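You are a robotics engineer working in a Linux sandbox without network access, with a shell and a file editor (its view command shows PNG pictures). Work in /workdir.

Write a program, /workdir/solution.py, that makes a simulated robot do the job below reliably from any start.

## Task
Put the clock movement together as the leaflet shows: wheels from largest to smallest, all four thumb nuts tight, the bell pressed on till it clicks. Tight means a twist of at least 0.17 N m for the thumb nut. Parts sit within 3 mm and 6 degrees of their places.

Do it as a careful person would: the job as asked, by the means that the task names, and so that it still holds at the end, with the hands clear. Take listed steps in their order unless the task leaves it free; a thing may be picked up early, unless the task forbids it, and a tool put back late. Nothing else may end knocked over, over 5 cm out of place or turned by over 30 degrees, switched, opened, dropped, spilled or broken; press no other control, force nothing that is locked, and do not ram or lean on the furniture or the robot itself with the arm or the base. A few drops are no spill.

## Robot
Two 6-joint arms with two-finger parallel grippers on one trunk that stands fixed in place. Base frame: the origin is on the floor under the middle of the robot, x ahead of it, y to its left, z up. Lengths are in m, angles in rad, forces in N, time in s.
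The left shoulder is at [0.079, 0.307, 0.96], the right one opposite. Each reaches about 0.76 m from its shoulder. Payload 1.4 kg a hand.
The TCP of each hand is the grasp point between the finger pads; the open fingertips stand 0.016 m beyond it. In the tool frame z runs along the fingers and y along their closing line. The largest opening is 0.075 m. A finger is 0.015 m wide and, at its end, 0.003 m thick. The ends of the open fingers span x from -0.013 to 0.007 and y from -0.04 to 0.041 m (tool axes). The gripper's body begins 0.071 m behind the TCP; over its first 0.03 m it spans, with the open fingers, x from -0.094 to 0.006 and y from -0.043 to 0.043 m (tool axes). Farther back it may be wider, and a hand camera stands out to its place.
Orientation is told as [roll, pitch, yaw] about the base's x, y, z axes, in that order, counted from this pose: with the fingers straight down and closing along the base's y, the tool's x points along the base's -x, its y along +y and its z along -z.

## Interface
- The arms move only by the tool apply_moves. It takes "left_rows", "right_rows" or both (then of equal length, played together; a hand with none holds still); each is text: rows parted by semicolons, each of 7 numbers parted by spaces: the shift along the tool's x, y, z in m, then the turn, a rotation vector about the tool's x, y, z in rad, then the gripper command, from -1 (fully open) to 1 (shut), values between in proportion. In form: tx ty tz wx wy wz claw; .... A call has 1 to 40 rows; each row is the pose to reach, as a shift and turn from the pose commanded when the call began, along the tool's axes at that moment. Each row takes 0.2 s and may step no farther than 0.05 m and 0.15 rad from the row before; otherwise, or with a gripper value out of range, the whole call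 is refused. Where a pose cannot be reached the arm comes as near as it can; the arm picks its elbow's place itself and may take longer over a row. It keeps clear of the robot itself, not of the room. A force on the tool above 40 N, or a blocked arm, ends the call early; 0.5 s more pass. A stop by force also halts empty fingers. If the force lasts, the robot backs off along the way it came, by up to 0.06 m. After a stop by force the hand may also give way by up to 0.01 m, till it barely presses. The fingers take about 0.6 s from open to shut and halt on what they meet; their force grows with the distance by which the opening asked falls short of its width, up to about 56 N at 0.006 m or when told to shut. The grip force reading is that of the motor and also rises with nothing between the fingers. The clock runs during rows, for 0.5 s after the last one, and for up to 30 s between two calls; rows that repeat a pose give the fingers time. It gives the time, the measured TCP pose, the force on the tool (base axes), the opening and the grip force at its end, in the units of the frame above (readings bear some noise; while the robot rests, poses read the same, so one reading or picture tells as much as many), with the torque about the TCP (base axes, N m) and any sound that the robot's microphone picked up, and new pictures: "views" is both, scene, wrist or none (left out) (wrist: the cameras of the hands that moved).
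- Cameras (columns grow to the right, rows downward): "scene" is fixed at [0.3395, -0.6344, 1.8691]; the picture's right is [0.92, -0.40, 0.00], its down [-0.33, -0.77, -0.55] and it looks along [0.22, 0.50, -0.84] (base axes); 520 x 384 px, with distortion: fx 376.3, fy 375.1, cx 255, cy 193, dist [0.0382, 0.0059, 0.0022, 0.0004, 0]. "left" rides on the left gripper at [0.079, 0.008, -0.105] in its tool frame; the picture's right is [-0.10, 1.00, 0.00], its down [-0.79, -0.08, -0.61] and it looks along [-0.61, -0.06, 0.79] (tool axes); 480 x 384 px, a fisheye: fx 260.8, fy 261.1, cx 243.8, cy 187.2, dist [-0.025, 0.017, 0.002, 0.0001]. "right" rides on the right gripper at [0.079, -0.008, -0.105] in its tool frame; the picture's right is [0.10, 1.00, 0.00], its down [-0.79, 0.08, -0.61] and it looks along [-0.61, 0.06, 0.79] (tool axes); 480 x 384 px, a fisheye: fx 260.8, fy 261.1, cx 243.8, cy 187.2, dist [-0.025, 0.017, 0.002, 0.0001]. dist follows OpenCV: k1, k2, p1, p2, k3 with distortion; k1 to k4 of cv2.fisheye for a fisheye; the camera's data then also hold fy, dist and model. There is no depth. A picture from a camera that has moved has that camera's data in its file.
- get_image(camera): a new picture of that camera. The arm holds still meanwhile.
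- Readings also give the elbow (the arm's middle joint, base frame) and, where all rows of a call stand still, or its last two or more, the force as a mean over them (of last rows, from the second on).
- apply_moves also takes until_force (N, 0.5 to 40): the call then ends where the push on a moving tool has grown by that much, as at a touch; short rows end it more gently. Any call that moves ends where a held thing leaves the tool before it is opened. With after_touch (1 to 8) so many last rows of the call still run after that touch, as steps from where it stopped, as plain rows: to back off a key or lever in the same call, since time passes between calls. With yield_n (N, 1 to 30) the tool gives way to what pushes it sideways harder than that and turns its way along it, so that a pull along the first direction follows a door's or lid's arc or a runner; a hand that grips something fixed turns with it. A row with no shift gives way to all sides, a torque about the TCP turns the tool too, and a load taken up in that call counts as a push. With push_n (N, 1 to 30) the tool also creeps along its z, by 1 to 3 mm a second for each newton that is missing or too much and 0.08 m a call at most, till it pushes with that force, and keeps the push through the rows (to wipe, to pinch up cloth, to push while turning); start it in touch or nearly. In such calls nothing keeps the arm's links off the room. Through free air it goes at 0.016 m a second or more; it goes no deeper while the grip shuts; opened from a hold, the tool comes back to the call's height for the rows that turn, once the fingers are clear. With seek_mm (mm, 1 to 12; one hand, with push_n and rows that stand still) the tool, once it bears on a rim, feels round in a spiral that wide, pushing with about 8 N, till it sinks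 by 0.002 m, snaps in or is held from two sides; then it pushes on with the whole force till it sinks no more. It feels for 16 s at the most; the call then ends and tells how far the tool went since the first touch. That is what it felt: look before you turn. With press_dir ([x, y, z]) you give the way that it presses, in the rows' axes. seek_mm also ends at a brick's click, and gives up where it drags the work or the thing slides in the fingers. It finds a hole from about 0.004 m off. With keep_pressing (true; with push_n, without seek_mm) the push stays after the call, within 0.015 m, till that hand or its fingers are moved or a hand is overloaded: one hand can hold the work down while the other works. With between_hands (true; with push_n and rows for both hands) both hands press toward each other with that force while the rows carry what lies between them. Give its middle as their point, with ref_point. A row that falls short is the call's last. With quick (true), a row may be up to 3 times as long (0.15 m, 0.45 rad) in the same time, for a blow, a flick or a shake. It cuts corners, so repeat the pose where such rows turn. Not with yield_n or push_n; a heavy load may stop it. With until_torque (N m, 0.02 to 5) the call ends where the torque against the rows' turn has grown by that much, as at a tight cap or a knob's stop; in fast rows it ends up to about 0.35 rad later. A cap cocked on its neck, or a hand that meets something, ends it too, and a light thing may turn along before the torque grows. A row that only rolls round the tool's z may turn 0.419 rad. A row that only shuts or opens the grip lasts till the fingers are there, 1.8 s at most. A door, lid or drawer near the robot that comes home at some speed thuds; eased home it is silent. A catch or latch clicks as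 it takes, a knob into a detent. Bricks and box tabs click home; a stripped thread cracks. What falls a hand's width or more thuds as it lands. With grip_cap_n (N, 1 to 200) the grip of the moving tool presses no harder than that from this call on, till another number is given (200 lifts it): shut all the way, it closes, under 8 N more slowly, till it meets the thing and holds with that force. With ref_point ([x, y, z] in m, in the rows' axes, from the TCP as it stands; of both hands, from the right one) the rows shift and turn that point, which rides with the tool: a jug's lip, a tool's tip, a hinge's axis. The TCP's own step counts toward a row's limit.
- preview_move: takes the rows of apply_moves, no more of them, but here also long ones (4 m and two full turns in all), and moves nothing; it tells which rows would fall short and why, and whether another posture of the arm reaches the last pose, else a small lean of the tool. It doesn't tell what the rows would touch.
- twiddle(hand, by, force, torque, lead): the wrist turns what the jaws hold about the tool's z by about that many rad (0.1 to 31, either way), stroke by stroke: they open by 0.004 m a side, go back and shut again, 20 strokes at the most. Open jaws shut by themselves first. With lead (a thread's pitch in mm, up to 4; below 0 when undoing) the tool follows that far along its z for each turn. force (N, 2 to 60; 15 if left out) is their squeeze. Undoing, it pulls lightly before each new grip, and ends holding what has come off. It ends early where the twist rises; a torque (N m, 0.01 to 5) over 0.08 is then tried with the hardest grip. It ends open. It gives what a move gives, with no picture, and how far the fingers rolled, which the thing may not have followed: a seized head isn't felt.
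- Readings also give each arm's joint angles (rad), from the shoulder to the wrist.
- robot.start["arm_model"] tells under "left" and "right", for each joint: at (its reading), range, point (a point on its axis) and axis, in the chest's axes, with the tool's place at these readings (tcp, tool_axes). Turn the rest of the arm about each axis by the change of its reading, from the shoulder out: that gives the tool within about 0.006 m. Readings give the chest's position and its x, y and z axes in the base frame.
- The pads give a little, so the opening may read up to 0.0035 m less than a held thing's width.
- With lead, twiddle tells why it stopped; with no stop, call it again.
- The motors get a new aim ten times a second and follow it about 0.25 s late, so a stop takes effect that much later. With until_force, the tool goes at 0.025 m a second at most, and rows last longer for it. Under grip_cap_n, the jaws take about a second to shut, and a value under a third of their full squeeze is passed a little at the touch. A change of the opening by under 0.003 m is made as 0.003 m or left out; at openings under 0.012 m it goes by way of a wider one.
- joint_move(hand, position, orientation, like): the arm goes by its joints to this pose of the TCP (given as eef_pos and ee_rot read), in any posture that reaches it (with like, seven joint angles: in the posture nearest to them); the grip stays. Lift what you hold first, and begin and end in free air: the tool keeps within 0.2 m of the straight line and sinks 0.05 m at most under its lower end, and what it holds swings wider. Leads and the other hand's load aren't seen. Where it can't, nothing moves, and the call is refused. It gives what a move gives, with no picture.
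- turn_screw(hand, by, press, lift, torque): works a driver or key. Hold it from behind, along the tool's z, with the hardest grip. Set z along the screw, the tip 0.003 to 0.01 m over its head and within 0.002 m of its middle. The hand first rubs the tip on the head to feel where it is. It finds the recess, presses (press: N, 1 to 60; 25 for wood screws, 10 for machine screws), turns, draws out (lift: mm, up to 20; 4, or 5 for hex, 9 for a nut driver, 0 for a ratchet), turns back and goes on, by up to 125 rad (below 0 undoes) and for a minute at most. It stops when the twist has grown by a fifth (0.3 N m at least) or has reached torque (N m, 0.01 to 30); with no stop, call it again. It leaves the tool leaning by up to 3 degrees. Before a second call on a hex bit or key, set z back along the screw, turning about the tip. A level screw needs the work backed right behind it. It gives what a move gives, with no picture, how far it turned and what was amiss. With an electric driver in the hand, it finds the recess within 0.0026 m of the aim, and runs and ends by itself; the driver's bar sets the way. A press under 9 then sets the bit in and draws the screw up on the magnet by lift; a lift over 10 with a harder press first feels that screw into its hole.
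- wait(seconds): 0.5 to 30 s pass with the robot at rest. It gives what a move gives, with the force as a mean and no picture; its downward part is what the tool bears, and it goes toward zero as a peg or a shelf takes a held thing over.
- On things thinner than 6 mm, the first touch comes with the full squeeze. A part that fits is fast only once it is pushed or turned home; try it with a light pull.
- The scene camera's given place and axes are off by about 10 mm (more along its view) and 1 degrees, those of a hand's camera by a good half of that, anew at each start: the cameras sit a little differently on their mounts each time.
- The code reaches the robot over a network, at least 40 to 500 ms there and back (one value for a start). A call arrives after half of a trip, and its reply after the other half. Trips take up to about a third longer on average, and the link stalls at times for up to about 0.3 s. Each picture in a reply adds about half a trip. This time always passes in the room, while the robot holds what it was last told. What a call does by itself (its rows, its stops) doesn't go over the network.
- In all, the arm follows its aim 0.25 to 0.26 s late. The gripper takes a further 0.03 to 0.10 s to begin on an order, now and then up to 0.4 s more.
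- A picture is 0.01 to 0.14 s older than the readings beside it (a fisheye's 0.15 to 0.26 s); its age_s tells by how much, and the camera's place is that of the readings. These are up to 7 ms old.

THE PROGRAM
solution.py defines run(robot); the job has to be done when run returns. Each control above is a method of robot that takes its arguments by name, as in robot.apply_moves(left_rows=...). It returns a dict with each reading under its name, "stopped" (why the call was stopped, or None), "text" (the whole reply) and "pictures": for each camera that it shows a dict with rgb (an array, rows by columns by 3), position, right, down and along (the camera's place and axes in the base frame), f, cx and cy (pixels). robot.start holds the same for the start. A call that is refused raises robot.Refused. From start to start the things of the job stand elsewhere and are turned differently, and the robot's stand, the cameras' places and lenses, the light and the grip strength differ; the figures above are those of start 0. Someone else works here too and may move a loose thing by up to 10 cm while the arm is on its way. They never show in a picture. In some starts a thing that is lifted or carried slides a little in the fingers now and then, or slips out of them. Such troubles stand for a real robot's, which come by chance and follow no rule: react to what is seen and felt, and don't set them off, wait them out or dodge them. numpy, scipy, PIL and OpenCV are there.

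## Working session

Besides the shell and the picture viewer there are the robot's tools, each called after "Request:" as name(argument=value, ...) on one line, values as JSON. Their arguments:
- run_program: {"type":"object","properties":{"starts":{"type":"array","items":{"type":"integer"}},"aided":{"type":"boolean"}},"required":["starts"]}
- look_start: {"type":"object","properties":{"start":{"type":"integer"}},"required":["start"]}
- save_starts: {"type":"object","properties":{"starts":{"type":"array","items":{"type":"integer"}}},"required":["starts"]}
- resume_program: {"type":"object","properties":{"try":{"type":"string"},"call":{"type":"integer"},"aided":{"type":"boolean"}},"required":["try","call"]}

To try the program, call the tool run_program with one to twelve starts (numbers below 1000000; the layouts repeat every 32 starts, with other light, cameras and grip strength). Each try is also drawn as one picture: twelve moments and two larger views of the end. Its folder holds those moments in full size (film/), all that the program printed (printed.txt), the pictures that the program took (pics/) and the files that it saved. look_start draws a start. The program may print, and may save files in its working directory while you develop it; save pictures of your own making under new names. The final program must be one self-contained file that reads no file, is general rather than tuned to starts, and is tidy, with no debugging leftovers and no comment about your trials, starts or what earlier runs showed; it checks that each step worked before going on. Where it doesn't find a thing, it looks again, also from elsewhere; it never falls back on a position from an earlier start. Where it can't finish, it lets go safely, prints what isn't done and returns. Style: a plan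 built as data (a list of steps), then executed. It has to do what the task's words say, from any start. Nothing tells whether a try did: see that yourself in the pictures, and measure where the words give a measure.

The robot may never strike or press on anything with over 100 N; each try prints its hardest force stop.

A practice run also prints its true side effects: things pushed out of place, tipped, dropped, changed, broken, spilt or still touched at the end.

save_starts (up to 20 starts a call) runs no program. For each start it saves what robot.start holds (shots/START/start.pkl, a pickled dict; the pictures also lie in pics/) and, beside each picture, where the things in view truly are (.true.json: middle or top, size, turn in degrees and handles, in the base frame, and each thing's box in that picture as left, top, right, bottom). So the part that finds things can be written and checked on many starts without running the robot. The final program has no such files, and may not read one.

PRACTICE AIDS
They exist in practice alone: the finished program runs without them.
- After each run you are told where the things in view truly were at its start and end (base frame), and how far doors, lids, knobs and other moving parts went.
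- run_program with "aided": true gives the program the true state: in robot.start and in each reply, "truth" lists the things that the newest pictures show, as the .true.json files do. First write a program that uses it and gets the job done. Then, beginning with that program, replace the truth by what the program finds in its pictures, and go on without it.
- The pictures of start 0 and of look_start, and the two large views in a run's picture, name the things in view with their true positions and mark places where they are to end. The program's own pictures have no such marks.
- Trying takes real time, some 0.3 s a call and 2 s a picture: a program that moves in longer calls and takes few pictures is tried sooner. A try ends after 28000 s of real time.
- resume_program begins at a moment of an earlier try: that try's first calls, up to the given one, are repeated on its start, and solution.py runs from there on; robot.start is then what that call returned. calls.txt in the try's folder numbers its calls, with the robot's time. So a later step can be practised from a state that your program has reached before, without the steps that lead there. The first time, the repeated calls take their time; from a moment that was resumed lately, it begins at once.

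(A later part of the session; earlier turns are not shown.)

Request:
run_program(starts=[123,124,106,96,104,105,116,114,119,125,99,101], aided=true)

```text
start 123: the program ran to its end; ended at 629 s after 251 calls; force stops 0; side effects: none; picture: runs/020_start123/film.png
truly, at the start (base frame, m): clock back plate middle [0.614, -0.059, 0.803], turned -93.0 degrees; spring barrel middle [0.499, 0.116, 0.788], turned -89.0 degrees; large wheel middle [0.497, 0.193, 0.788], turned -89.0 degrees; middle wheel middle [0.5, 0.044, 0.788], turned -89.0 degrees; small wheel middle [0.502, -0.019, 0.788], turned -89.0 degrees; blued pillar middle [0.429, 0.172, 0.789], turned -89.0 degrees; blued pillar middle [0.431, 0.116, 0.789], turned -89.0 degrees; blued pillar middle [0.432, 0.06, 0.789], turned -89.0 degrees; blued pillar middle [0.433, 0.004, 0.789], turned -89.0 degrees; clock front plate middle [0.425, -0.313, 0.786], turned 75.0 degrees; thumb nut middle [0.538, -0.361, 0.767], turned 176.0 degrees; thumb nut middle [0.487, -0.179, 0.767], turned -148.0 degrees; thumb nut middle [0.513, -0.528, 0.767], turned 131.0 degrees; thumb nut middle [0.594, -0.293, 0.767], turned 112.0 degrees; copper bell middle [0.578, -0.44, 0.774], turned -164.0 degrees; plate rest middle [0.417, -0.326, 0.765], turned -108.0 degrees
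truly, at the end (base frame, m): clock back plate middle [0.605, -0.066, 0.803], turned -91.0 degrees; spring barrel middle [0.604, -0.03, 0.811], turned -105.0 degrees; large wheel middle [0.616, -0.061, 0.811], turned -132.0 degrees; middle wheel middle [0.596, -0.084, 0.811], turned -120.0 degrees; small wheel middle [0.612, -0.105, 0.811], turned -86.0 degrees; blued pillar middle [0.422, 0.165, 0.789], turned -89.0 degrees; blued pillar middle [0.423, 0.109, 0.789], turned -90.0 degrees; blued pillar middle [0.423, 0.054, 0.789], turned -89.0 degrees; blued pillar middle [0.424, -0.003, 0.789], turned -89.0 degrees; clock front plate middle [0.425, -0.313, 0.786], turned 75.0 degrees; thumb nut middle [0.538, -0.361, 0.767], turned 176.0 degrees; thumb nut middle [0.487, -0.179, 0.767], turned -148.0 degrees; thumb nut middle [0.513, -0.528, 0.767], turned 131.0 degrees; thumb nut middle [0.594, -0.293, 0.767], turned 112.0 degrees; copper bell middle [0.578, -0.44, 0.774], turned -164.0 degrees; plate rest middle [0.417, -0.326, 0.765], turned -108.0 degrees
truly, parts that move: sewing drawer number eight slides from 0 (shut) to 133 (open) mm: 0 at the start, 0 to 0 on the way, 0 at the end; sewing drawer number ten slides from 0 (shut) to 133 (open) mm: 0 at the start, 0 to 0 on the way, 0 at the end; sewing drawer number three slides from 0 (shut) to 133 (open) mm: 0 at the start, 0 to 0 on the way, 0 at the end; sewing drawer number seven slides from 0 (shut) to 133 (open) mm: 0 at the start, 0 to 0 on the way, 0 at the end; sewing drawer number two slides from 0 (shut) to 133 (open) mm: 0 at the start, 0 to 0 on the way, 0 at the end
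Trouble with "put the spring barrel on its pin": the spring barrel is stuck on its pin
Trouble with "put pillar 1 on its stud": no hand can take the pillar to its place
Trouble with "put pillar 1 on its stud": no hand can take the pillar to its place
Trouble with "put pillar 1 on its stud": no hand can take the pillar to its place
Trouble with "put pillar 1 on its stud": no hand can take the pillar to its place
Trouble with "put pillar 1 on its stud": no hand can take the pillar to its place
Trouble with "put pillar 1 on its stud": no hand can take the pillar to its place
Not done: put pillar 1 on its stud; put pillar 2 on its stud; put pillar 3 on its stud; put pillar 4 on its stud; put the front plate on; screw thumb nut 1 tight; screw thumb nut 2 tight; screw thumb nut 3 tight; screw thumb nut 4 tight; press the bell on

start 124: the program ran to its end; ended at 926 s after 439 calls; force stops 0; side effects: none; picture: runs/020_start124/film.png
truly, at the start (base frame, m): clock back plate middle [0.618, 0.015, 0.803], turned 173.0 degrees; spring barrel middle [0.559, 0.276, 0.788], turned -102.0 degrees; large wheel middle [0.575, 0.351, 0.788], turned -102.0 degrees; middle wheel middle [0.544, 0.205, 0.788], turned -102.0 degrees; small wheel middle [0.532, 0.143, 0.788], turned -102.0 degrees; blued pillar middle [0.504, 0.346, 0.789], turned -102.0 degrees; blued pillar middle [0.493, 0.291, 0.789], turned -102.0 degrees; blued pillar middle [0.482, 0.236, 0.789], turned -102.0 degrees; blued pillar middle [0.47, 0.181, 0.789], turned -102.0 degrees; clock front plate middle [0.495, -0.149, 0.786], turned -4.0 degrees; thumb nut middle [0.421, -0.394, 0.767], turned -40.0 degrees; thumb nut middle [0.423, -0.294, 0.767], turned -93.0 degrees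; thumb nut middle [0.635, -0.109, 0.767], turned 1.0 degrees; thumb nut middle [0.57, -0.364, 0.767], turned 120.0 degrees; copper bell middle [0.638, -0.337, 0.774], turned -32.0 degrees; green baize board middle [0.524, 0.255, 0.772], turned -102.0 degrees
truly, at the end (base frame, m): clock back plate middle [0.464, 0.018, 0.803], turned 177.0 degrees; spring barrel middle [0.5, 0.018, 0.811], turned -134.0 degrees; large wheel middle [0.468, 0.007, 0.811], turned -136.0 degrees; middle wheel middle [0.446, 0.029, 0.811], turned -126.0 degrees; small wheel middle [0.424, 0.014, 0.811], turned -58.0 degrees; blued pillar middle [0.526, 0.055, 0.812], turned -139.0 degrees; blued pillar middle [0.522, -0.025, 0.812], turned -138.0 degrees; blued pillar middle [0.402, -0.019, 0.812], turned -136.0 degrees; blued pillar middle [0.407, 0.061, 0.812], turned -119.0 degrees; clock front plate middle [0.464, 0.018, 0.849], turned -3.0 degrees; thumb nut middle [0.421, -0.394, 0.767], turned -40.0 degrees; thumb nut middle [0.423, -0.294, 0.767], turned -93.0 degrees; thumb nut middle [0.635, -0.109, 0.767], turned 1.0 degrees; thumb nut middle [0.57, -0.364, 0.767], turned 120.0 degrees; copper bell middle [0.638, -0.337, 0.774], turned -32.0 degrees; green baize board middle [0.52, 0.255, 0.772], turned -101.0 degrees
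truly, parts that move: desk fan speed dial turns from 0 (shut) to 120 (open) degrees: 0 at the start, 0 to 0 on the way, 0 at the end
Trouble with "screw thumb nut 1 tight": no hand can take the thumb nut to its place
Trouble with "screw thumb nut 1 tight": no hand can take the thumb nut to its place
Trouble with "screw thumb nut 1 tight": no hand can take the thumb nut to its place
Trouble with "screw thumb nut 1 tight": no hand can take the thumb nut to its place
Trouble with "screw thumb nut 1 tight": no hand can take the thumb nut to its place
Trouble with "screw thumb nut 1 tight": no hand can take the thumb nut to its place
Not done: screw thumb nut 1 tight; screw thumb nut 2 tight; screw thumb nut 3 tight; screw thumb nut 4 tight; press the bell on

start 106: the program ran to its end; ended at 1327 s after 511 calls; force stops 0; side effects: none; picture: runs/020_start106/film.png
truly, at the start (base frame, m): clock back plate middle [0.571, 0.012, 0.803], turned -171.0 degrees; spring barrel middle [0.565, 0.271, 0.788], turned -94.0 degrees; large wheel middle [0.57, 0.348, 0.788], turned -94.0 degrees; middle wheel middle [0.56, 0.198, 0.788], turned -94.0 degrees; small wheel middle [0.555, 0.136, 0.788], turned -94.0 degrees; blued pillar middle [0.501, 0.333, 0.789], turned -94.0 degrees; blued pillar middle [0.497, 0.277, 0.789], turned -94.0 degrees; blued pillar middle [0.493, 0.221, 0.789], turned -94.0 degrees; blued pillar middle [0.489, 0.165, 0.789], turned -94.0 degrees; clock front plate middle [0.653, -0.169, 0.782], turned -133.0 degrees; thumb nut middle [0.719, -0.342, 0.767], turned 89.0 degrees; thumb nut middle [0.573, -0.423, 0.767], turned 8.0 degrees; thumb nut middle [0.467, -0.105, 0.767], turned -143.0 degrees; thumb nut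 middle [0.521, -0.311, 0.767], turned 48.0 degrees; copper bell middle [0.541, -0.482, 0.774], turned 35.0 degrees; plate rest middle [0.538, -0.205, 0.765], turned -90.0 degrees
truly, at the end (base frame, m): clock back plate middle [0.531, 0.004, 0.803], turned 108.0 degrees; spring barrel middle [0.544, -0.029, 0.811], turned -125.0 degrees; large wheel middle [0.522, -0.003, 0.811], turned -134.0 degrees; middle wheel middle [0.534, 0.025, 0.811], turned -108.0 degrees; small wheel middle [0.513, 0.04, 0.811], turned -103.0 degrees; blued pillar middle [0.551, 0.074, 0.812], turned -125.0 degrees; blued pillar middle [0.475, 0.049, 0.812], turned -121.0 degrees; blued pillar middle [0.511, -0.065, 0.812], turned -118.0 degrees; blued pillar middle [0.587, -0.04, 0.812], turned -127.0 degrees; clock front plate middle [0.531, 0.005, 0.849], turned -72.0 degrees; thumb nut middle [0.719, -0.342, 0.767], turned 89.0 degrees; thumb nut middle [0.573, -0.423, 0.767], turned 8.0 degrees; thumb nut middle [0.467, -0.105, 0.767], turned -143.0 degrees; thumb nut middle [0.521, -0.311, 0.767], turned 48.0 degrees; copper bell middle [0.541, -0.482, 0.774], turned 35.0 degrees; green baize board middle [0.525, 0.244, 0.772], turned -93.0 degrees
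truly, parts that move: desk fan speed dial turns from 0 (shut) to 120 (open) degrees: 0 at the start, 0 to 0 on the way, 0 at the end
Trouble with "screw thumb nut 1 tight": no hand can take the thumb nut to its place
Trouble with "screw thumb nut 1 tight": no hand can take the thumb nut to its place
Trouble with "screw thumb nut 1 tight": no hand can take the thumb nut to its place
Trouble with "screw thumb nut 1 tight": no hand can take the thumb nut to its place
Trouble with "screw thumb nut 1 tight": no hand can take the thumb nut to its place
Trouble with "screw thumb nut 1 tight": no hand can take the thumb nut to its place
Not done: screw thumb nut 1 tight; screw thumb nut 2 tight; screw thumb nut 3 tight; screw thumb nut 4 tight; press the bell on

start 96: the program ran to its end; ended at 2779 s after 977 calls; force stops 0; side effects: none; picture: runs/020_start96/film.png
truly, at the start (base frame, m): clock back plate middle [0.481, -0.107, 0.803], turned -97.0 degrees; spring barrel middle [0.542, 0.166, 0.788], turned -82.0 degrees; large wheel middle [0.532, 0.242, 0.788], turned -82.0 degrees; middle wheel middle [0.552, 0.094, 0.788], turned -82.0 degrees; small wheel middle [0.56, 0.031, 0.788], turned -82.0 degrees; blued pillar middle [0.467, 0.214, 0.789], turned -82.0 degrees; blued pillar middle [0.475, 0.158, 0.789], turned -82.0 degrees; blued pillar middle [0.482, 0.103, 0.789], turned -82.0 degrees; blued pillar middle [0.489, 0.047, 0.789], turned -82.0 degrees; clock front plate middle [0.473, -0.311, 0.786], turned -77.0 degrees; thumb nut middle [0.669, -0.17, 0.767], turned 143.0 degrees; thumb nut middle [0.535, -0.441, 0.767], turned 88.0 degrees; thumb nut middle [0.643, -0.503, 0.767], turned 34.0 degrees; thumb nut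 middle [0.591, -0.149, 0.767], turned 58.0 degrees; copper bell middle [0.665, -0.417, 0.774], turned -54.0 degrees; plate rest middle [0.488, -0.305, 0.765], turned -90.0 degrees
truly, at the end (base frame, m): clock back plate middle [0.481, -0.107, 0.803], turned -97.0 degrees; spring barrel middle [0.484, -0.071, 0.811], turned -110.0 degrees; large wheel middle [0.493, -0.103, 0.811], turned -75.0 degrees; middle wheel middle [0.47, -0.123, 0.811], turned -113.0 degrees; small wheel middle [0.484, -0.146, 0.811], turned -177.0 degrees; blued pillar middle [0.435, -0.162, 0.812], turned -119.0 degrees; blued pillar middle [0.449, -0.042, 0.812], turned -107.0 degrees; blued pillar middle [0.514, -0.171, 0.812], turned -111.0 degrees; blued pillar middle [0.529, -0.052, 0.812], turned -89.0 degrees; clock front plate middle [0.482, -0.106, 0.849], turned -97.0 degrees; thumb nut middle [0.528, -0.052, 0.843], turned 102.0 degrees; thumb nut middle [0.434, -0.161, 0.843], turned 106.0 degrees; thumb nut middle [0.514, -0.171, 0.843], turned 54.0 degrees; thumb nut middle [0.449, -0.042, 0.843], turned 31.0 degrees; copper bell middle [0.482, -0.106, 0.859], turned -5.0 degrees; plate rest middle [0.488, -0.305, 0.765], turned -90.0 degrees
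truly, parts that move: sewing drawer number eight slides from 0 (shut) to 133 (open) mm: 0 at the start, 0 to 0 on the way, 0 at the end; sewing drawer number three slides from 0 (shut) to 133 (open) mm: 0 at the start, 0 to 0 on the way, 0 at the end; sewing drawer number ten slides from 0 (shut) to 133 (open) mm: 0 at the start, 0 to 0 on the way, 0 at the end; sewing drawer number five slides from 0 (shut) to 133 (open) mm: 0 at the start, 0 to 0 on the way, 0 at the end; sewing drawer number nine slides from 0 (shut) to 133 (open) mm: 0 at the start, 0 to 0 on the way, 0 at the end; sewing drawer number four slides from 0 (shut) to 133 (open) mm: 0 at the start, 0 to 0 on the way, 0 at the end
Trouble with "put the spring barrel on its pin": the left arm was stopped (stopped in row 5 (left hand): the held thing left the tool; the commanded pose is now the measured one)
Trouble with "put the spring barrel on its pin": the spring barrel is not where it was
Trouble with "put the middle wheel on its pin": the middle wheel is not where it was
Trouble with "put the small wheel on its pin": the fingers did not get round the small wheel
Trouble with "screw thumb nut 1 tight": the right arm was stopped (stopped in row 10 (right hand): the arm was blocked (hand on something outside); the commanded pose is now the measured one)
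Trouble with "screw thumb nut 1 tight": the fingers did not get round the thumb nut
The clock movement is put together.

start 104: the program ran to its end; ended at 2872 s after 1037 calls; force stops 0; side effects: none; picture: runs/020_start104/film.png
truly, at the start (base frame, m): clock back plate middle [0.467, 0.027, 0.803], turned -149.0 degrees; spring barrel middle [0.548, 0.297, 0.788], turned -90.0 degrees; large wheel middle [0.548, 0.374, 0.788], turned -90.0 degrees; middle wheel middle [0.548, 0.224, 0.788], turned -90.0 degrees; small wheel middle [0.547, 0.161, 0.788], turned -90.0 degrees; blued pillar middle [0.48, 0.355, 0.789], turned -90.0 degrees; blued pillar middle [0.48, 0.299, 0.789], turned -90.0 degrees; blued pillar middle [0.48, 0.243, 0.789], turned -90.0 degrees; blued pillar middle [0.479, 0.187, 0.789], turned -90.0 degrees; clock front plate middle [0.44, -0.163, 0.786], turned -94.0 degrees; thumb nut middle [0.634, -0.119, 0.767], turned -10.0 degrees; thumb nut middle [0.46, -0.307, 0.767], turned -138.0 degrees; thumb nut middle [0.55, -0.251, 0.767], turned 73.0 degrees; thumb nut middle [0.607, -0.227, 0.767], turned -15.0 degrees; copper bell middle [0.577, -0.394, 0.774], turned -70.0 degrees; green baize board middle [0.518, 0.269, 0.772], turned -90.0 degrees
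truly, at the end (base frame, m): clock back plate middle [0.417, 0.004, 0.803], turned -176.0 degrees; spring barrel middle [0.452, 0.009, 0.811], turned -128.0 degrees; large wheel middle [0.422, -0.006, 0.811], turned -126.0 degrees; middle wheel middle [0.398, 0.012, 0.811], turned -112.0 degrees; small wheel middle [0.378, -0.006, 0.811], turned -35.0 degrees; blued pillar middle [0.36, -0.04, 0.812], turned -154.0 degrees; blued pillar middle [0.48, -0.032, 0.812], turned -113.0 degrees; clock front plate middle [0.416, 0.005, 0.849], turned 4.0 degrees; thumb nut middle [0.479, -0.031, 0.843], turned -28.0 degrees; thumb nut middle [0.354, 0.04, 0.843], turned -115.0 degrees; thumb nut middle [0.36, -0.04, 0.843], turned 89.0 degrees; thumb nut middle [0.474, 0.048, 0.843], turned 1.0 degrees; copper bell middle [0.416, 0.005, 0.859], turned -29.0 degrees; green baize board middle [0.512, 0.27, 0.772], turned -90.0 degrees; plate rest middle [0.44, -0.163, 0.765], turned -94.0 degrees; desk fan vanes middle [0.653, -0.65, 1.025], turned to 0.0 degrees (shut 0.0, open 180.0)
truly, parts that move: sewing drawer number seven slides from 0 (shut) to 133 (open) mm: 0 at the start, 0 to 0 on the way, 0 at the end; sewing drawer number ten slides from 0 (shut) to 133 (open) mm: 0 at the start, 0 to 0 on the way, 0 at the end; desk fan speed dial turns from 0 (shut) to 120 (open) degrees: 0 at the start, 0 to 0 on the way, 0 at the end; sewing drawer number eight slides from 0 (shut) to 133 (open) mm: 0 at the start, 0 to 0 on the way, 0 at the end; sewing drawer number nine slides from 0 (shut) to 133 (open) mm: 0 at the start, 0 to 0 on the way, 0 at the end; sewing drawer number three slides from 0 (shut) to 133 (open) mm: 0 at the start, 0 to 0 on the way, 0 at the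 end; sewing drawer number four slides from 0 (shut) to 133 (open) mm: 0 at the start, 0 to 0 on the way, 0 at the end; sewing drawer number fourteen slides from 0 (shut) to 133 (open) mm: 0 at the start, 0 to 0 on the way, 0 at the end
The clock movement is put together.

start 105: the program ran to its end; ended at 2685 s after 934 calls; force stops 0; side effects: none; picture: runs/020_start105/film.png
truly, at the start (base frame, m): clock back plate middle [0.594, 0.082, 0.803], turned 21.0 degrees; spring barrel middle [0.515, 0.372, 0.788], turned -75.0 degrees; large wheel middle [0.495, 0.446, 0.788], turned -75.0 degrees; middle wheel middle [0.533, 0.301, 0.788], turned -75.0 degrees; small wheel middle [0.549, 0.24, 0.788], turned -75.0 degrees; blued pillar middle [0.435, 0.41, 0.789], turned -75.0 degrees; blued pillar middle [0.449, 0.356, 0.789], turned -75.0 degrees; blued pillar middle [0.463, 0.301, 0.789], turned -75.0 degrees; blued pillar middle [0.477, 0.247, 0.789], turned -75.0 degrees; clock front plate middle [0.462, -0.137, 0.786], turned -99.0 degrees; thumb nut middle [0.59, -0.157, 0.767], turned -102.0 degrees; thumb nut middle [0.658, -0.237, 0.767], turned -90.0 degrees; thumb nut middle [0.686, -0.162, 0.767], turned 69.0 degrees; thumb nut middle [0.683, -0.059, 0.767], turned -173.0 degrees; copper bell middle [0.479, -0.339, 0.774], turned -68.0 degrees; green baize board middle [0.493, 0.337, 0.772], turned -75.0 degrees
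truly, at the end (base frame, m): clock back plate middle [0.449, 0.038, 0.803], turned 95.0 degrees; spring barrel middle [0.454, 0.003, 0.811], turned -122.0 degrees; large wheel middle [0.439, 0.032, 0.811], turned -130.0 degrees; middle wheel middle [0.457, 0.057, 0.811], turned 177.0 degrees; small wheel middle [0.439, 0.076, 0.811], turned -110.0 degrees; blued pillar middle [0.403, 0.094, 0.812], turned -145.0 degrees; blued pillar middle [0.415, -0.025, 0.812], turned -125.0 degrees; blued pillar middle [0.484, 0.101, 0.812], turned -98.0 degrees; blued pillar middle [0.494, -0.019, 0.812], turned -106.0 degrees; clock front plate middle [0.449, 0.038, 0.849], turned -85.0 degrees; thumb nut middle [0.414, -0.026, 0.843], turned -113.0 degrees; thumb nut middle [0.483, 0.101, 0.843], turned -70.0 degrees; thumb nut middle [0.686, -0.162, 0.767], turned 69.0 degrees; thumb nut middle [0.494, -0.018, 0.843], turned 170.0 degrees; copper bell middle [0.479, -0.339, 0.774], turned -68.0 degrees; green baize board middle [0.489, 0.337, 0.772], turned -75.0 degrees
truly, parts that move: sewing drawer number ten slides from 0 (shut) to 133 (open) mm: 0 at the start, 0 to 0 on the way, 0 at the end; desk fan speed dial turns from 0 (shut) to 120 (open) degrees: 0 at the start, 0 to 0 on the way, 0 at the end; sewing drawer number eight slides from 0 (shut) to 133 (open) mm: 0 at the start, 0 to 0 on the way, 0 at the end; sewing drawer number nine slides from 0 (shut) to 133 (open) mm: 0 at the start, 0 to 0 on the way, 0 at the end; sewing drawer number three slides from 0 (shut) to 133 (open) mm: 0 at the start, 0 to 0 on the way, 0 at the end; sewing drawer number four slides from 0 (shut) to 133 (open) mm: 0 at the start, 0 to 0 on the way, 0 at the end
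Trouble with "screw thumb nut 1 tight": the fingers did not get round the thumb nut
Trouble with "screw thumb nut 3 tight": the thumb nut is not where it was
Trouble with "screw thumb nut 4 tight": no hand can take the thumb nut to its place
Trouble with "screw thumb nut 4 tight": no hand can take the thumb nut to its place
Trouble with "screw thumb nut 4 tight": no hand can take the thumb nut to its place
Trouble with "screw thumb nut 4 tight": no hand can take the thumb nut to its place
Trouble with "screw thumb nut 4 tight": no hand can take the thumb nut to its place
Trouble with "screw thumb nut 4 tight": no hand can take the thumb nut to its place
Not done: screw thumb nut 4 tight; press the bell on

start 116: the program ran to its end; ended at 1354 s after 508 calls; force stops 0; side effects: none; picture: runs/020_start116/film.png
truly, at the start (base frame, m): clock back plate middle [0.643, -0.003, 0.803], turned -167.0 degrees; spring barrel middle [0.55, 0.25, 0.788], turned -98.0 degrees; large wheel middle [0.561, 0.327, 0.788], turned -98.0 degrees; middle wheel middle [0.54, 0.178, 0.788], turned -98.0 degrees; small wheel middle [0.532, 0.116, 0.788], turned -98.0 degrees; blued pillar middle [0.491, 0.316, 0.789], turned -98.0 degrees; blued pillar middle [0.483, 0.261, 0.789], turned -98.0 degrees; blued pillar middle [0.475, 0.205, 0.789], turned -98.0 degrees; blued pillar middle [0.468, 0.15, 0.789], turned -98.0 degrees; clock front plate middle [0.507, -0.2, 0.786], turned -96.0 degrees; thumb nut middle [0.547, -0.322, 0.767], turned 60.0 degrees; thumb nut middle [0.476, -0.409, 0.767], turned -80.0 degrees; thumb nut middle [0.666, -0.197, 0.767], turned 107.0 degrees; thumb nut middle [0.644, -0.403, 0.767], turned -177.0 degrees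; copper bell middle [0.686, -0.137, 0.774], turned -98.0 degrees; plate rest middle [0.507, -0.2, 0.765], turned -96.0 degrees
truly, at the end (base frame, m): clock back plate middle [0.474, 0.02, 0.803], turned -174.0 degrees; spring barrel middle [0.51, 0.026, 0.811], turned -127.0 degrees; large wheel middle [0.48, 0.01, 0.811], turned -112.0 degrees; middle wheel middle [0.455, 0.029, 0.811], turned -115.0 degrees; small wheel middle [0.436, 0.01, 0.811], turned -40.0 degrees; blued pillar middle [0.53, 0.066, 0.812], turned -128.0 degrees; blued pillar middle [0.478, 0.261, 0.789], turned -98.0 degrees; blued pillar middle [0.471, 0.206, 0.789], turned -85.0 degrees; blued pillar middle [0.538, -0.014, 0.812], turned -105.0 degrees; clock front plate middle [0.507, -0.2, 0.786], turned -96.0 degrees; thumb nut middle [0.547, -0.322, 0.767], turned 60.0 degrees; thumb nut middle [0.476, -0.409, 0.767], turned -80.0 degrees; thumb nut middle [0.666, -0.197, 0.767], turned 107.0 degrees; thumb nut middle [0.644, -0.403, 0.767], turned -177.0 degrees; copper bell middle [0.686, -0.137, 0.774], turned -98.0 degrees; plate rest middle [0.507, -0.2, 0.765], turned -96.0 degrees
truly, parts that move: sewing drawer number ten slides from 0 (shut) to 133 (open) mm: 0 at the start, 0 to 0 on the way, 0 at the end; desk fan speed dial turns from 0 (shut) to 120 (open) degrees: 0 at the start, 0 to 0 on the way, 0 at the end
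Trouble with "put pillar 3 on its stud": the left arm was stopped (stopped in row 5 (left hand): the held thing left the tool; the commanded pose is now the measured one)
Trouble with "put pillar 3 on its stud": not found: pillar
Trouble with "put pillar 3 on its stud": not found: pillar
Trouble with "put pillar 3 on its stud": not found: pillar
Trouble with "put pillar 3 on its stud": not found: pillar
Trouble with "put pillar 3 on its stud": not found: pillar
Not done: put pillar 3 on its stud; put pillar 4 on its stud; put the front plate on; screw thumb nut 1 tight; screw thumb nut 2 tight; screw thumb nut 3 tight; screw thumb nut 4 tight; press the bell on

start 114: the program ran to its end; ended at 3852 s after 1317 calls; force stops 0; side effects: none; picture: runs/020_start114/film.png
truly, at the start (base frame, m): clock back plate middle [0.53, 0.025, 0.803], turned -133.0 degrees; spring barrel middle [0.458, 0.326, 0.788], turned -89.0 degrees; large wheel middle [0.457, 0.403, 0.788], turned -89.0 degrees; middle wheel middle [0.459, 0.253, 0.788], turned -89.0 degrees; small wheel middle [0.46, 0.19, 0.788], turned -89.0 degrees; blued pillar middle [0.39, 0.382, 0.789], turned -89.0 degrees; blued pillar middle [0.39, 0.326, 0.789], turned -89.0 degrees; blued pillar middle [0.391, 0.27, 0.789], turned -89.0 degrees; blued pillar middle [0.392, 0.214, 0.789], turned -89.0 degrees; clock front plate middle [0.422, -0.184, 0.786], turned 103.0 degrees; thumb nut middle [0.587, -0.155, 0.767], turned 93.0 degrees; thumb nut middle [0.401, -0.393, 0.767], turned -143.0 degrees; thumb nut middle [0.54, -0.185, 0.767], turned -167.0 degrees; thumb nut middle [0.395, -0.052, 0.767], turned 37.0 degrees; copper bell middle [0.482, -0.364, 0.774], turned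 -93.0 degrees; green baize board middle [0.429, 0.298, 0.772], turned -89.0 degrees
truly, at the end (base frame, m): clock back plate middle [0.383, 0.076, 0.803], turned -141.0 degrees; spring barrel middle [0.41, 0.101, 0.811], turned -128.0 degrees; large wheel middle [0.393, 0.071, 0.811], turned -94.0 degrees; middle wheel middle [0.362, 0.072, 0.811], turned -100.0 degrees; small wheel middle [0.357, 0.047, 0.811], turned -141.0 degrees; blued pillar middle [0.311, 0.07, 0.812], turned -138.0 degrees; blued pillar middle [0.362, 0.007, 0.812], turned -127.0 degrees; blued pillar middle [0.454, 0.084, 0.812], turned -98.0 degrees; clock front plate middle [0.383, 0.077, 0.849], turned 39.0 degrees; thumb nut middle [0.454, 0.083, 0.843], turned 153.0 degrees; thumb nut middle [0.311, 0.07, 0.843], turned -96.0 degrees; thumb nut middle [0.404, 0.145, 0.843], turned -114.0 degrees; thumb nut middle [0.361, 0.008, 0.843], turned 17.0 degrees; copper bell middle [0.427, -0.34, 0.772], turned 25.0 degrees; green baize board middle [0.423, 0.305, 0.772], turned -90.0 degrees; plate rest middle [0.37, -0.148, 0.765], turned -89.0 degrees
truly, parts that move: sewing drawer number seven slides from 0 (shut) to 133 (open) mm: 0 at the start, 0 to 0 on the way, 0 at the end; sewing drawer number ten slides from 0 (shut) to 133 (open) mm: 0 at the start, 0 to 0 on the way, 0 at the end; desk fan speed dial turns from 0 (shut) to 120 (open) degrees: 0 at the start, 0 to 0 on the way, 0 at the end; sewing drawer number eight slides from 0 (shut) to 133 (open) mm: 0 at the start, 0 to 0 on the way, 0 at the end; sewing drawer number one slides from 0 (shut) to 133 (open) mm: 0 at the start, 0 to 0 on the way, 0 at the end; top desk drawer slides from 0 (shut) to 351 (open)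 mm: 0 at the start, 0 to 0 on the way, 0 at the end; sewing drawer number six slides from 0 (shut) to 133 (open) mm: 0 at the start, 0 to 0 on the way, 0 at the end; sewing drawer number nine slides from 0 (shut) to 133 (open) mm: 0 at the start, 0 to 0 on the way, 0 at the end
Trouble with "put the spring barrel on its pin": the spring barrel is stuck on its pin
Trouble with "press the bell on": the right arm was stopped (stopped in row 4 (right hand): the held thing left the tool; the commanded pose is now the measured one)
Trouble with "press the bell on": not found: bell
Trouble with "press the bell on": not found: bell
Trouble with "press the bell on": not found: bell
Trouble with "press the bell on": not found: bell
Trouble with "press the bell on": not found: bell
Not done: press the bell on

start 119: the program ran to its end; ended at 4073 s after 1624 calls; force stops 0; side effects: none; picture: runs/020_start119/film.png
truly, at the start (base frame, m): clock back plate middle [0.387, -0.006, 0.803], turned -98.0 degrees; spring barrel middle [0.445, 0.276, 0.788], turned -85.0 degrees; large wheel middle [0.438, 0.353, 0.788], turned -85.0 degrees; middle wheel middle [0.452, 0.204, 0.788], turned -85.0 degrees; small wheel middle [0.458, 0.141, 0.788], turned -85.0 degrees; blued pillar middle [0.373, 0.327, 0.789], turned -85.0 degrees; blued pillar middle [0.378, 0.271, 0.789], turned -85.0 degrees; blued pillar middle [0.383, 0.215, 0.789], turned -85.0 degrees; blued pillar middle [0.388, 0.16, 0.789], turned -85.0 degrees; clock front plate middle [0.517, -0.253, 0.776], turned 99.0 degrees; thumb nut middle [0.421, -0.408, 0.767], turned -22.0 degrees; thumb nut middle [0.334, -0.32, 0.767], turned 83.0 degrees; thumb nut middle [0.348, -0.421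, 0.767], turned 102.0 degrees; thumb nut middle [0.513, -0.406, 0.767], turned -103.0 degrees; copper bell middle [0.55, -0.072, 0.774], turned 79.0 degrees; green baize board middle [0.418, 0.246, 0.772], turned -85.0 degrees
truly, at the end (base frame, m): clock back plate middle [0.386, -0.006, 0.803], turned -99.0 degrees; spring barrel middle [0.39, 0.03, 0.811], turned -119.0 degrees; large wheel middle [0.398, -0.003, 0.811], turned -168.0 degrees; middle wheel middle [0.374, -0.022, 0.811], turned -117.0 degrees; small wheel middle [0.387, -0.045, 0.811], turned -113.0 degrees; blued pillar middle [0.338, -0.059, 0.812], turned -141.0 degrees; blued pillar middle [0.356, 0.06, 0.812], turned -106.0 degrees; blued pillar middle [0.417, -0.071, 0.812], turned -116.0 degrees; blued pillar middle [0.435, 0.047, 0.812], turned -100.0 degrees; clock front plate middle [0.387, -0.005, 0.849], turned 81.0 degrees; thumb nut middle [0.417, -0.071, 0.843], turned 2.0 degrees; thumb nut middle [0.338, -0.059, 0.843], turned 97.0 degrees; thumb nut middle [0.356, 0.06, 0.843], turned 150.0 degrees; thumb nut middle [0.435, 0.047, 0.843], turned -32.0 degrees; copper bell middle [0.387, -0.005, 0.859], turned 104.0 degrees; green baize board middle [0.415, 0.246, 0.772], turned -84.0 degrees
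truly, parts that move: sewing drawer number seven slides from 0 (shut) to 133 (open) mm: 0 at the start, 0 to 0 on the way, 0 at the end; sewing drawer number eight slides from 0 (shut) to 133 (open) mm: 0 at the start, 0 to 0 on the way, 0 at the end; sewing drawer number ten slides from 0 (shut) to 133 (open) mm: 0 at the start, 0 to 0 on the way, 0 at the end; sewing drawer number six slides from 0 (shut) to 133 (open) mm: 0 at the start, 0 to 0 on the way, 0 at the end; sewing drawer number one slides from 0 (shut) to 133 (open) mm: 0 at the start, 0 to 0 on the way, 0 at the end; top desk drawer slides from 0 (shut) to 351 (open) mm: 0 at the start, 0 to 0 on the way, 0 at the end; sewing drawer number nine slides from 0 (shut) to 133 (open) mm: 0 at the start, 0 to 0 on the way, 0 at the end; sewing drawer number five slides from 0 (shut) to 133 (open) mm: 0 at the start, 0 to 0 on the way, 0 at the end
Trouble with "put the front plate on": the front plate did not go over its pin
Trouble with "put the front plate on": the front plate did not go over its pin
Trouble with "put the front plate on": the front plate did not go over its pin
Trouble with "put the front plate on": the front plate did not go over its pin
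Trouble with "screw thumb nut 1 tight": the thumb nut is not where it was
The clock movement is put together.

start 125: the program ran to its end; ended at 1697 s after 744 calls; force stops 0; side effects: none; picture: runs/020_start125/film.png
truly, at the start (base frame, m): clock back plate middle [0.614, 0.112, 0.803], turned -87.0 degrees; spring barrel middle [0.472, 0.197, 0.788], turned -92.0 degrees; large wheel middle [0.475, 0.274, 0.788], turned -92.0 degrees; middle wheel middle [0.469, 0.124, 0.788], turned -92.0 degrees; small wheel middle [0.467, 0.061, 0.788], turned -92.0 degrees; blued pillar middle [0.407, 0.257, 0.789], turned -92.0 degrees; blued pillar middle [0.404, 0.201, 0.789], turned -92.0 degrees; blued pillar middle [0.402, 0.145, 0.789], turned -92.0 degrees; blued pillar middle [0.4, 0.089, 0.789], turned -92.0 degrees; clock front plate middle [0.433, -0.151, 0.786], turned -88.0 degrees; thumb nut middle [0.394, -0.258, 0.767], turned -16.0 degrees; thumb nut middle [0.504, -0.302, 0.767], turned -36.0 degrees; thumb nut middle [0.436, -0.332, 0.767], turned -56.0 degrees; thumb nut middle [0.388, -0.357, 0.767], turned -82.0 degrees; copper bell middle [0.538, -0.139, 0.774], turned 6.0 degrees; plate rest middle [0.432, -0.135, 0.765], turned -85.0 degrees
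truly, at the end (base frame, m): clock back plate middle [0.577, 0.147, 0.803], turned -102.0 degrees; spring barrel middle [0.583, 0.183, 0.811], turned -80.0 degrees; large wheel middle [0.589, 0.149, 0.811], turned -153.0 degrees; middle wheel middle [0.564, 0.131, 0.811], turned -34.0 degrees; small wheel middle [0.576, 0.107, 0.811], turned -97.0 degrees; blued pillar middle [0.526, 0.096, 0.812], turned -107.0 degrees; blued pillar middle [0.551, 0.214, 0.812], turned -80.0 degrees; blued pillar middle [0.605, 0.08, 0.812], turned -79.0 degrees; blued pillar middle [0.629, 0.198, 0.812], turned -71.0 degrees; clock front plate middle [0.578, 0.148, 0.849], turned -102.0 degrees; thumb nut middle [0.394, -0.258, 0.767], turned -16.0 degrees; thumb nut middle [0.527, 0.032, 0.767], turned -121.0 degrees; thumb nut middle [0.436, -0.332, 0.767], turned -56.0 degrees; thumb nut middle [0.388, -0.357, 0.767], turned -82.0 degrees; copper bell middle [0.538, -0.139, 0.774], turned 6.0 degrees; green baize board middle [0.436, 0.173, 0.772], turned -92.0 degrees
truly, parts that move: sewing drawer number six slides from 0 (shut) to 133 (open) mm: 0 at the start, 0 to 0 on the way, -0 at the end; sewing drawer number ten slides from 0 (shut) to 133 (open) mm: 0 at the start, 0 to 0 on the way, 0 at the end; desk fan vanes turns from 0 (shut) to 180 (open) degrees: 0 at the start, 0 to 0 on the way, 0 at the end; sewing drawer number seven slides from 0 (shut) to 133 (open) mm: 0 at the start, 0 to 0 on the way, 0 at the end; sewing drawer number one slides from 0 (shut) to 133 (open) mm: 0 at the start, 0 to 0 on the way, 0 at the end; sewing drawer number two slides from 0 (shut) to 133 (open) mm: 0 at the start, 0 to 0 on the way, 0 at the end; top desk drawer slides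 from 0 (shut) to 351 (open) mm: 0 at the start, 0 to 0 on the way, 0 at the end; sewing drawer number eight slides from 0 (shut) to 133 (open) mm: 0 at the start, 0 to 0 on the way, 0 at the end
Trouble with "screw thumb nut 1 tight": the right arm was stopped (stopped in row 8 (right hand): the held thing left the tool; the commanded pose is now the measured one)
Trouble with "screw thumb nut 1 tight": the fingers did not close on the thumb nut as they should
Trouble with "screw thumb nut 1 tight": the left arm was stopped (stopped in row 7 (left hand): the held thing left the tool; the commanded pose is now the measured one)
Trouble with "screw thumb nut 1 tight": the fingers did not get round the thumb nut
Trouble with "screw thumb nut 1 tight": the left arm was stopped (stopped in row 7 (left hand): the arm was blocked; the commanded pose is now the measured one)
Trouble with "screw thumb nut 1 tight": the left arm was stopped (stopped in row 7 (left hand): the arm was blocked; the commanded pose is now the measured one)
Not done: screw thumb nut 1 tight; screw thumb nut 2 tight; screw thumb nut 3 tight; screw thumb nut 4 tight; press the bell on

start 99: the program ran to its end; ended at 3052 s after 1115 calls; force stops 0; side effects: none; picture: runs/020_start99/film.png
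truly, at the start (base frame, m): clock back plate middle [0.516, 0.1, 0.803], turned -92.0 degrees; spring barrel middle [0.56, 0.373, 0.788], turned -94.0 degrees; large wheel middle [0.566, 0.45, 0.788], turned -94.0 degrees; middle wheel middle [0.555, 0.301, 0.788], turned -94.0 degrees; small wheel middle [0.55, 0.238, 0.788], turned -94.0 degrees; blued pillar middle [0.497, 0.436, 0.789], turned -94.0 degrees; blued pillar middle [0.493, 0.38, 0.789], turned -94.0 degrees; blued pillar middle [0.488, 0.324, 0.789], turned -94.0 degrees; blued pillar middle [0.484, 0.268, 0.789], turned -94.0 degrees; clock front plate middle [0.659, -0.081, 0.776], turned -88.0 degrees; thumb nut middle [0.628, -0.234, 0.767], turned -132.0 degrees; thumb nut middle [0.489, -0.175, 0.767], turned -3.0 degrees; thumb nut middle [0.55, -0.195, 0.767], turned 107.0 degrees; thumb nut middle [0.417, -0.256, 0.767], turned -116.0 degrees; copper bell middle [0.525, -0.305, 0.774], turned 26.0 degrees; green baize board middle [0.528, 0.348, 0.772], turned -94.0 degrees
truly, at the end (base frame, m): clock back plate middle [0.453, 0.06, 0.803], turned -86.0 degrees; spring barrel middle [0.449, 0.096, 0.811], turned -133.0 degrees; large wheel middle [0.464, 0.065, 0.811], turned -173.0 degrees; middle wheel middle [0.445, 0.041, 0.811], turned -60.0 degrees; small wheel middle [0.462, 0.021, 0.811], turned -130.0 degrees; blued pillar middle [0.498, 0.002, 0.812], turned -148.0 degrees; blued pillar middle [0.489, 0.122, 0.812], turned -131.0 degrees; blued pillar middle [0.417, -0.003, 0.812], turned -141.0 degrees; clock front plate middle [0.453, 0.06, 0.849], turned -86.0 degrees; thumb nut middle [0.497, 0.002, 0.843], turned -141.0 degrees; thumb nut middle [0.417, -0.003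, 0.843], turned 11.0 degrees; thumb nut middle [0.489, 0.122, 0.843], turned 90.0 degrees; thumb nut middle [0.409, 0.117, 0.843], turned 2.0 degrees; copper bell middle [0.453, 0.06, 0.859], turned 69.0 degrees; green baize board middle [0.524, 0.348, 0.772], turned -94.0 degrees
truly, parts that move: sewing drawer number ten slides from 0 (shut) to 133 (open) mm: 0 at the start, 0 to 0 on the way, 0 at the end; desk fan speed dial turns from 0 (shut) to 120 (open) degrees: 0 at the start, 0 to 0 on the way, 0 at the end; sewing drawer number nine slides from 0 (shut) to 133 (open) mm: 0 at the start, 0 to 0 on the way, 0 at the end; sewing drawer number four slides from 0 (shut) to 133 (open) mm: 0 at the start, 0 to 0 on the way, 0 at the end
Trouble with "put pillar 4 on its stud": the pillar does not sit on its seat
Trouble with "screw thumb nut 1 tight": the fingers did not get round the thumb nut
Trouble with "screw thumb nut 1 tight": the fingers did not get round the thumb nut
The clock movement is put together.

start 101: the program ran to its end; ended at 1803 s after 763 calls; force stops 0; side effects: none; picture: runs/020_start101/film.png
truly, at the start (base frame, m): clock back plate middle [0.534, -0.088, 0.803], turned -87.0 degrees; spring barrel middle [0.517, 0.206, 0.788], turned -75.0 degrees; large wheel middle [0.497, 0.28, 0.788], turned -75.0 degrees; middle wheel middle [0.535, 0.135, 0.788], turned -75.0 degrees; small wheel middle [0.551, 0.074, 0.788], turned -75.0 degrees; blued pillar middle [0.436, 0.243, 0.789], turned -75.0 degrees; blued pillar middle [0.451, 0.189, 0.789], turned -75.0 degrees; blued pillar middle [0.465, 0.135, 0.789], turned -75.0 degrees; blued pillar middle [0.479, 0.081, 0.789], turned -75.0 degrees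; clock front plate middle [0.358, -0.178, 0.786], turned -86.0 degrees; thumb nut middle [0.37, -0.319, 0.767], turned -160.0 degrees; thumb nut middle [0.553, -0.276, 0.767], turned -99.0 degrees; thumb nut middle [0.39, -0.393, 0.767], turned 57.0 degrees; thumb nut middle [0.319, -0.067, 0.767], turned 43.0 degrees; copper bell middle [0.458, -0.299, 0.774], turned 150.0 degrees; plate rest middle [0.358, -0.178, 0.765], turned -86.0 degrees
truly, at the end (base frame, m): clock back plate middle [0.485, -0.087, 0.803], turned -45.0 degrees; spring barrel middle [0.459, -0.063, 0.811], turned -109.0 degrees; large wheel middle [0.49, -0.077, 0.811], turned -104.0 degrees; middle wheel middle [0.491, -0.106, 0.811], turned -71.0 degrees; small wheel middle [0.517, -0.11, 0.811], turned -112.0 degrees; blued pillar middle [0.415, -0.072, 0.812], turned -121.0 degrees; blued pillar middle [0.472, -0.016, 0.812], turned -101.0 degrees; blued pillar middle [0.499, -0.158, 0.812], turned -99.0 degrees; blued pillar middle [0.556, -0.102, 0.812], turned -94.0 degrees; clock front plate middle [0.485, -0.087, 0.849], turned -46.0 degrees; thumb nut middle [0.37, -0.319, 0.767], turned -160.0 degrees; thumb nut middle [0.555, -0.102, 0.849], turned -93.0 degrees; thumb nut middle [0.39, -0.393, 0.767], turned 57.0 degrees; thumb nut middle [0.319, -0.067, 0.767], turned 43.0 degrees; copper bell middle [0.458, -0.299, 0.774], turned 150.0 degrees; plate rest middle [0.358, -0.178, 0.765], turned -86.0 degrees
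truly, parts that move: sewing drawer number six slides from 0 (shut) to 133 (open) mm: 0 at the start, 0 to 0 on the way, 0 at the end; sewing drawer number eight slides from 0 (shut) to 133 (open) mm: 0 at the start, 0 to 0 on the way, 0 at the end; sewing drawer number ten slides from 0 (shut) to 133 (open) mm: 0 at the start, 0 to 0 on the way, 0 at the end; desk fan vanes turns from 0 (shut) to 180 (open) degrees: -0 at the start, -0 to -0 on the way, 0 at the end; sewing drawer number three slides from 0 (shut) to 133 (open) mm: 0 at the start, 0 to 0 on the way, 0 at the end; sewing drawer number seven slides from 0 (shut) to 133 (open) mm: 0 at the start, 0 to 0 on the way, 0 at the end; sewing drawer number nine slides from 0 (shut) to 133 (open) mm: 0 at the start, 0 to 0 on the way, 0 at the end; desk fan speed dial turns from 0 (shut) to 120 (open) degrees: 0 at the start, 0 to 0 on the way, 0 at the end
Trouble with "put pillar 2 on its stud": the fingers did not get round the pillar
Trouble with "put pillar 4 on its stud": the pillar does not sit on its seat
Trouble with "put pillar 4 on its stud": the pillar is not where it was
Trouble with "put pillar 4 on its stud": the pillar does not sit on its seat
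Trouble with "screw thumb nut 1 tight": the right arm was stopped (stopped in row 11 (right hand): the arm was blocked (forearm on something outside); the commanded pose is now the measured one)
Trouble with "screw thumb nut 1 tight": the right arm was stopped (stopped in row 3 (right hand): the arm was blocked; the commanded pose is now the measured one)
Trouble with "screw thumb nut 1 tight": the right arm was stopped (stopped in row 11 (right hand): the arm was blocked (forearm on something outside); the commanded pose is now the measured one)
Trouble with "screw thumb nut 1 tight": the right arm was stopped (stopped in row 5 (right hand): the arm was blocked (forearm on something outside); the commanded pose is now the measured one)
Trouble with "screw thumb nut 1 tight": the right arm was stopped (stopped in row 3 (right hand): the arm was blocked; the commanded pose is now the measured one)
Trouble with "screw thumb nut 1 tight": the right arm was stopped (stopped in row 3 (right hand): the arm was blocked; the commanded pose is now the measured one)
Not done: screw thumb nut 1 tight; screw thumb nut 2 tight; screw thumb nut 3 tight; screw thumb nut 4 tight; press the bell on
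```

```bash
cd /workdir/runs; for d in 020*; do echo $d $(tail -1 $d/log.txt | cut -c1-40); done; grep -v "^    look" 020_start123/log.txt | cut -c1-170 | sed -n 1,32p
```

```text
020_start101 END 763 t1803 real2898
020_start104 END 1037 t2872 real5578
020_start105 END 934 t2685 real4737
020_start106 END 511 t1327 real2158
020_start114 END 1317 t3852 real6541
020_start116 END 508 t1354 real1964
020_start119 END 1624 t4073 real7651
020_start123 END 251 t629 real1183
020_start124 END 439 t926 real1610
020_start125 END 744 t1697 real2630
020_start96 END 977 t2778 real5203
020_start99 END 1115 t3052 real5429
STEP 0 0 t0 real0 find the parts
  stock 20 cc[ 691 -179] bb[474  88] prr[ 404 -319] bpl[617 -59] fpp[ 429 -312] tnn[ 541 -360] tnn[ 491 -179] tnn[ 516 -528] tnn[ 597 -293] bb[ 581 -440]
STEP 1 20 t52 real349 bring the back plate within reach
  slideplan 20 [9.  inf 7.2 6.6] 94 330303333333 [617.4 -59.5 -93.3] ([0.614, -0.059, 0.803], -93.0)
   centre 28 [-0.4  0.4  0.8]
  slideplan 29 [2.5 2.5 2.5 0. ] 89 303003333333 [618.1 -59.4 -93.4] ([0.614, -0.059, 0.803], -93.0)
  pulled 31 True right t20 take20 give0 c3.0 [ 8.8 10.7  0.1] F [ 4.9  3.4 -0.7] 0
  slideplan 31 [2.5 2.5 2.5 0. ] 89 3033003333333 [617.8 -59.5 -93. ] ([0.614, -0.059, 0.803], -93.0)
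  pulled 33 True right t20 take20 give0 c3.0 [ 8.4 10.9  0.2] F [ 6.6  6.4 -2.1] 0
  slideplan 33 [2.5 2.5 2.5 0. ] 89 303003333333 [617.9 -59.9 -93.3] ([0.614, -0.059, 0.803], -93.0)
  pulled 35 True right t20 take20 give0 c3.0 [6.9 8.6 0.7] F [ 1.2  5.1 -1.7] 0
  slideplan 35 [2.5 2.5 2.5 0. ] 88 30303333333 [616.5 -61.7 -92.9] ([0.612, -0.06, 0.803], -93.0)
  pulled 37 True right t20 take20 give0 c3.0 [3.1 5.1 0.1] F [ 6.8  6.5 -3.3] 0
  slideplan 37 [2.5 2.5 2.5 0. ] 215  [610.8 -66.5 -91.9] ([0.606, -0.066, 0.803], -91.0)
  slideplan 40 [4.6 inf 2.9 2.6] 215  [610.7 -66.4 -91.7] ([0.606, -0.066, 0.803], -91.0)
STEP 2 40 t130 real447 share out the pillars and the nuts
STEP 3 40 t130 real447 put the spring barrel on its pin
  PICK 40 spring barrel right t35 take43 give26 c7.2 [504.1 116.3 769.6]
   centre 47 [0.5 0.9 0.3]
  picked 50 open 13.4 pinch [-0.9 -0.2 10.7] true [-177. -115.   17.] tilt 2 yaw -88.0 est [-178.7 -112.8   22.9]
   aim 53 [0.1 0.  0. ]
   SINK 57 -8.1 F [ 0.9  0.5 -1.2]
  over 58 [ 0.9 -0.2 26.8] seat [-35.9  -2.   31. ] true [-36.  -2.  55.] tilt 2 yaw -106.0 est [-35.   -2.2  57.8]
PRINT 63 Trouble with "put the spring barrel on its pin": the spring barrel is stuck on its pin
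  SETDOWN 66 [501.2 -93.2 760. ]
   SINK 73 1.9 F [-1.  -0.8  1.4]
  PICK 76 spring barrel right t35 take25 give26 c7.2 [503.3 -91.6 760.2]
   centre 80 [-0.3 -0.3  0.9]
  picked 83 open 13.4 pinch [-1.6  0.1 12.7] true [  43. -131.   16.] tilt 5 yaw -106.0 est [  45.7 -133.    19.9]
   aim 91 [-0.   0.6  0. ]
   SINK 96 -9.4 F [-2.2 -1.1 -1.6]
  over 97 [ 0.4 -0.4 25.7] seat [-35.9  -2.   31. ] true [-36.  -2.  55.] tilt 1 yaw -105.0 est [-35.5  -2.4  56.7]
```

```bash
cd /workdir/runs; grep -v "^    look" 020_start125/log.txt | cut -c1-170 | grep -v "centre\|  aim" | sed -n 1,30p
```

```text
STEP 0 0 t0 real0 find the parts
  stock 20 cc[676 -70] bb[426 176] prr[ 421 -130] bpl[600 119] fpp[ 424 -146] tnn[ 381 -352] tnn[ 385 -252] tnn[ 428 -326] tnn[ 495 -295] bb[ 526 -132]
STEP 1 20 t56 real357 bring the back plate within reach
  slideplan 20 [10.1  7.9  6.5  6.7] 75 2222211111122221111122 [600.3 119.4 -85.8] ([0.614, 0.112, 0.803], -87.0)
  slideplan 30 [2.5 2.5 0.  2.5] 70 2222111112222211111112 [600.  118.9 -85.9] ([0.614, 0.112, 0.803], -87.0)
  pulled 36 True left t17 take-14 give0 c2.5 [  8.2 -10.9   0.6] F [ 4.9 -7.3  0.7] 0
  slideplan 36 [2.5 2.5 0.  2.5] 74 222211122 [580.1 136.2 -96.3] ([0.593, 0.128, 0.803], -97.0)
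  pulled 42 True left t17 take-14 give0 c2.5 [-13.   -1.6   1.2] F [-2.3 -5.4 -0.9] 0
  slideplan 42 [2.5 2.5 0.  2.5] 73 111222 [ 564.4  152.5 -102.4] ([0.577, 0.145, 0.803], -103.0)
  slideplan 45 [3.  2.9 2.5 2.5] 74 111222 [ 563.3  153.4 -102.5] ([0.577, 0.145, 0.803], -103.0)
  slideplan 53 [2.5 0.  2.5 2.5] 71 111222 [ 563.2  153.1 -102.6] ([0.577, 0.145, 0.803], -103.0)
  pulled 56 False left t26 take0 give0 c4.7 [ 10.2 -33.9   0.2] F [-2.6 -2.6  0.6] 0
  slideplan 59 [3.  2.9 2.5 2.5] 73 111222 [ 564.1  155.3 -101.7] ([0.577, 0.147, 0.803], -102.0)
  slideplan 69 [2.5 0.  2.5 2.5] 70 111222 [ 563.2  154.4 -101.5] ([0.577, 0.147, 0.803], -102.0)
  pulled 71 False left t26 take0 give0 c4.7 [  0.9 -36.1  -0.1] F [ 4.7 -4.8  0. ] 0
  slideplan 74 [3.  2.8 2.5 2.5] 73 111222 [ 563.8  156.2 -101.3] ([0.577, 0.147, 0.803], -102.0)
  slideplan 83 [2.5 0.  2.5 2.5] 70 111222 [ 563.3  154.7 -101.3] ([0.577, 0.147, 0.803], -102.0)
  pulled 84 False left t26 take1 give0 c4.2 [  0.3 -36.4   0.7] F [ 3.2 -2.3  2.4] 0
  slideplan 87 [4.  3.8 3.5 3.5] 74 111222 [ 563.3  154.7 -101.3] ([0.577, 0.147, 0.803], -102.0)
  slideplan 95 [2.5 0.  2.5 2.5] 70 111222 [ 563.3  154.7 -101.2] ([0.577, 0.147, 0.803], -102.0)
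  pulled 96 False left t26 take0 give0 c4.2 [  0.3 -37.6  -0.1] F [ 4.1 -3.2  1. ] 0
  slideplan 99 [5.  4.8 4.5 4.5] 75 111222 [ 563.3  154.7 -101.2] ([0.577, 0.147, 0.803], -102.0)
  slideplan 107 [2.5 0.  2.5 2.5] 70 11122 [ 563.4  154.8 -101.2] ([0.577, 0.147, 0.803], -102.0)
  pulled 108 False left t26 take0 give0 c4.2 [  0.3 -37.6   0.7] F [ 2.2 -2.   1.9] 0
  slideplan 111 [6.  5.8 5.5 5.5] 76 11122 [ 563.4  154.8 -101.2] ([0.577, 0.147, 0.803], -102.0)
  slideplan 119 [2.5 0.  2.5 2.5] 70 111222 [ 563.4  154.8 -101.2] ([0.577, 0.147, 0.803], -102.0)
  pulled 120 False left t26 take0 give0 c4.2 [ -1.1 -37.7   0.4] F [ 3.8 -2.2  1.8] 0
STEP 2 123 t372 real762 share out the pillars and the nuts
STEP 3 123 t372 real762 put the spring barrel on its pin
  PICK 123 spring barrel left t17 take-14 give-12 c2.5 [457.9 203.5 770. ]
```

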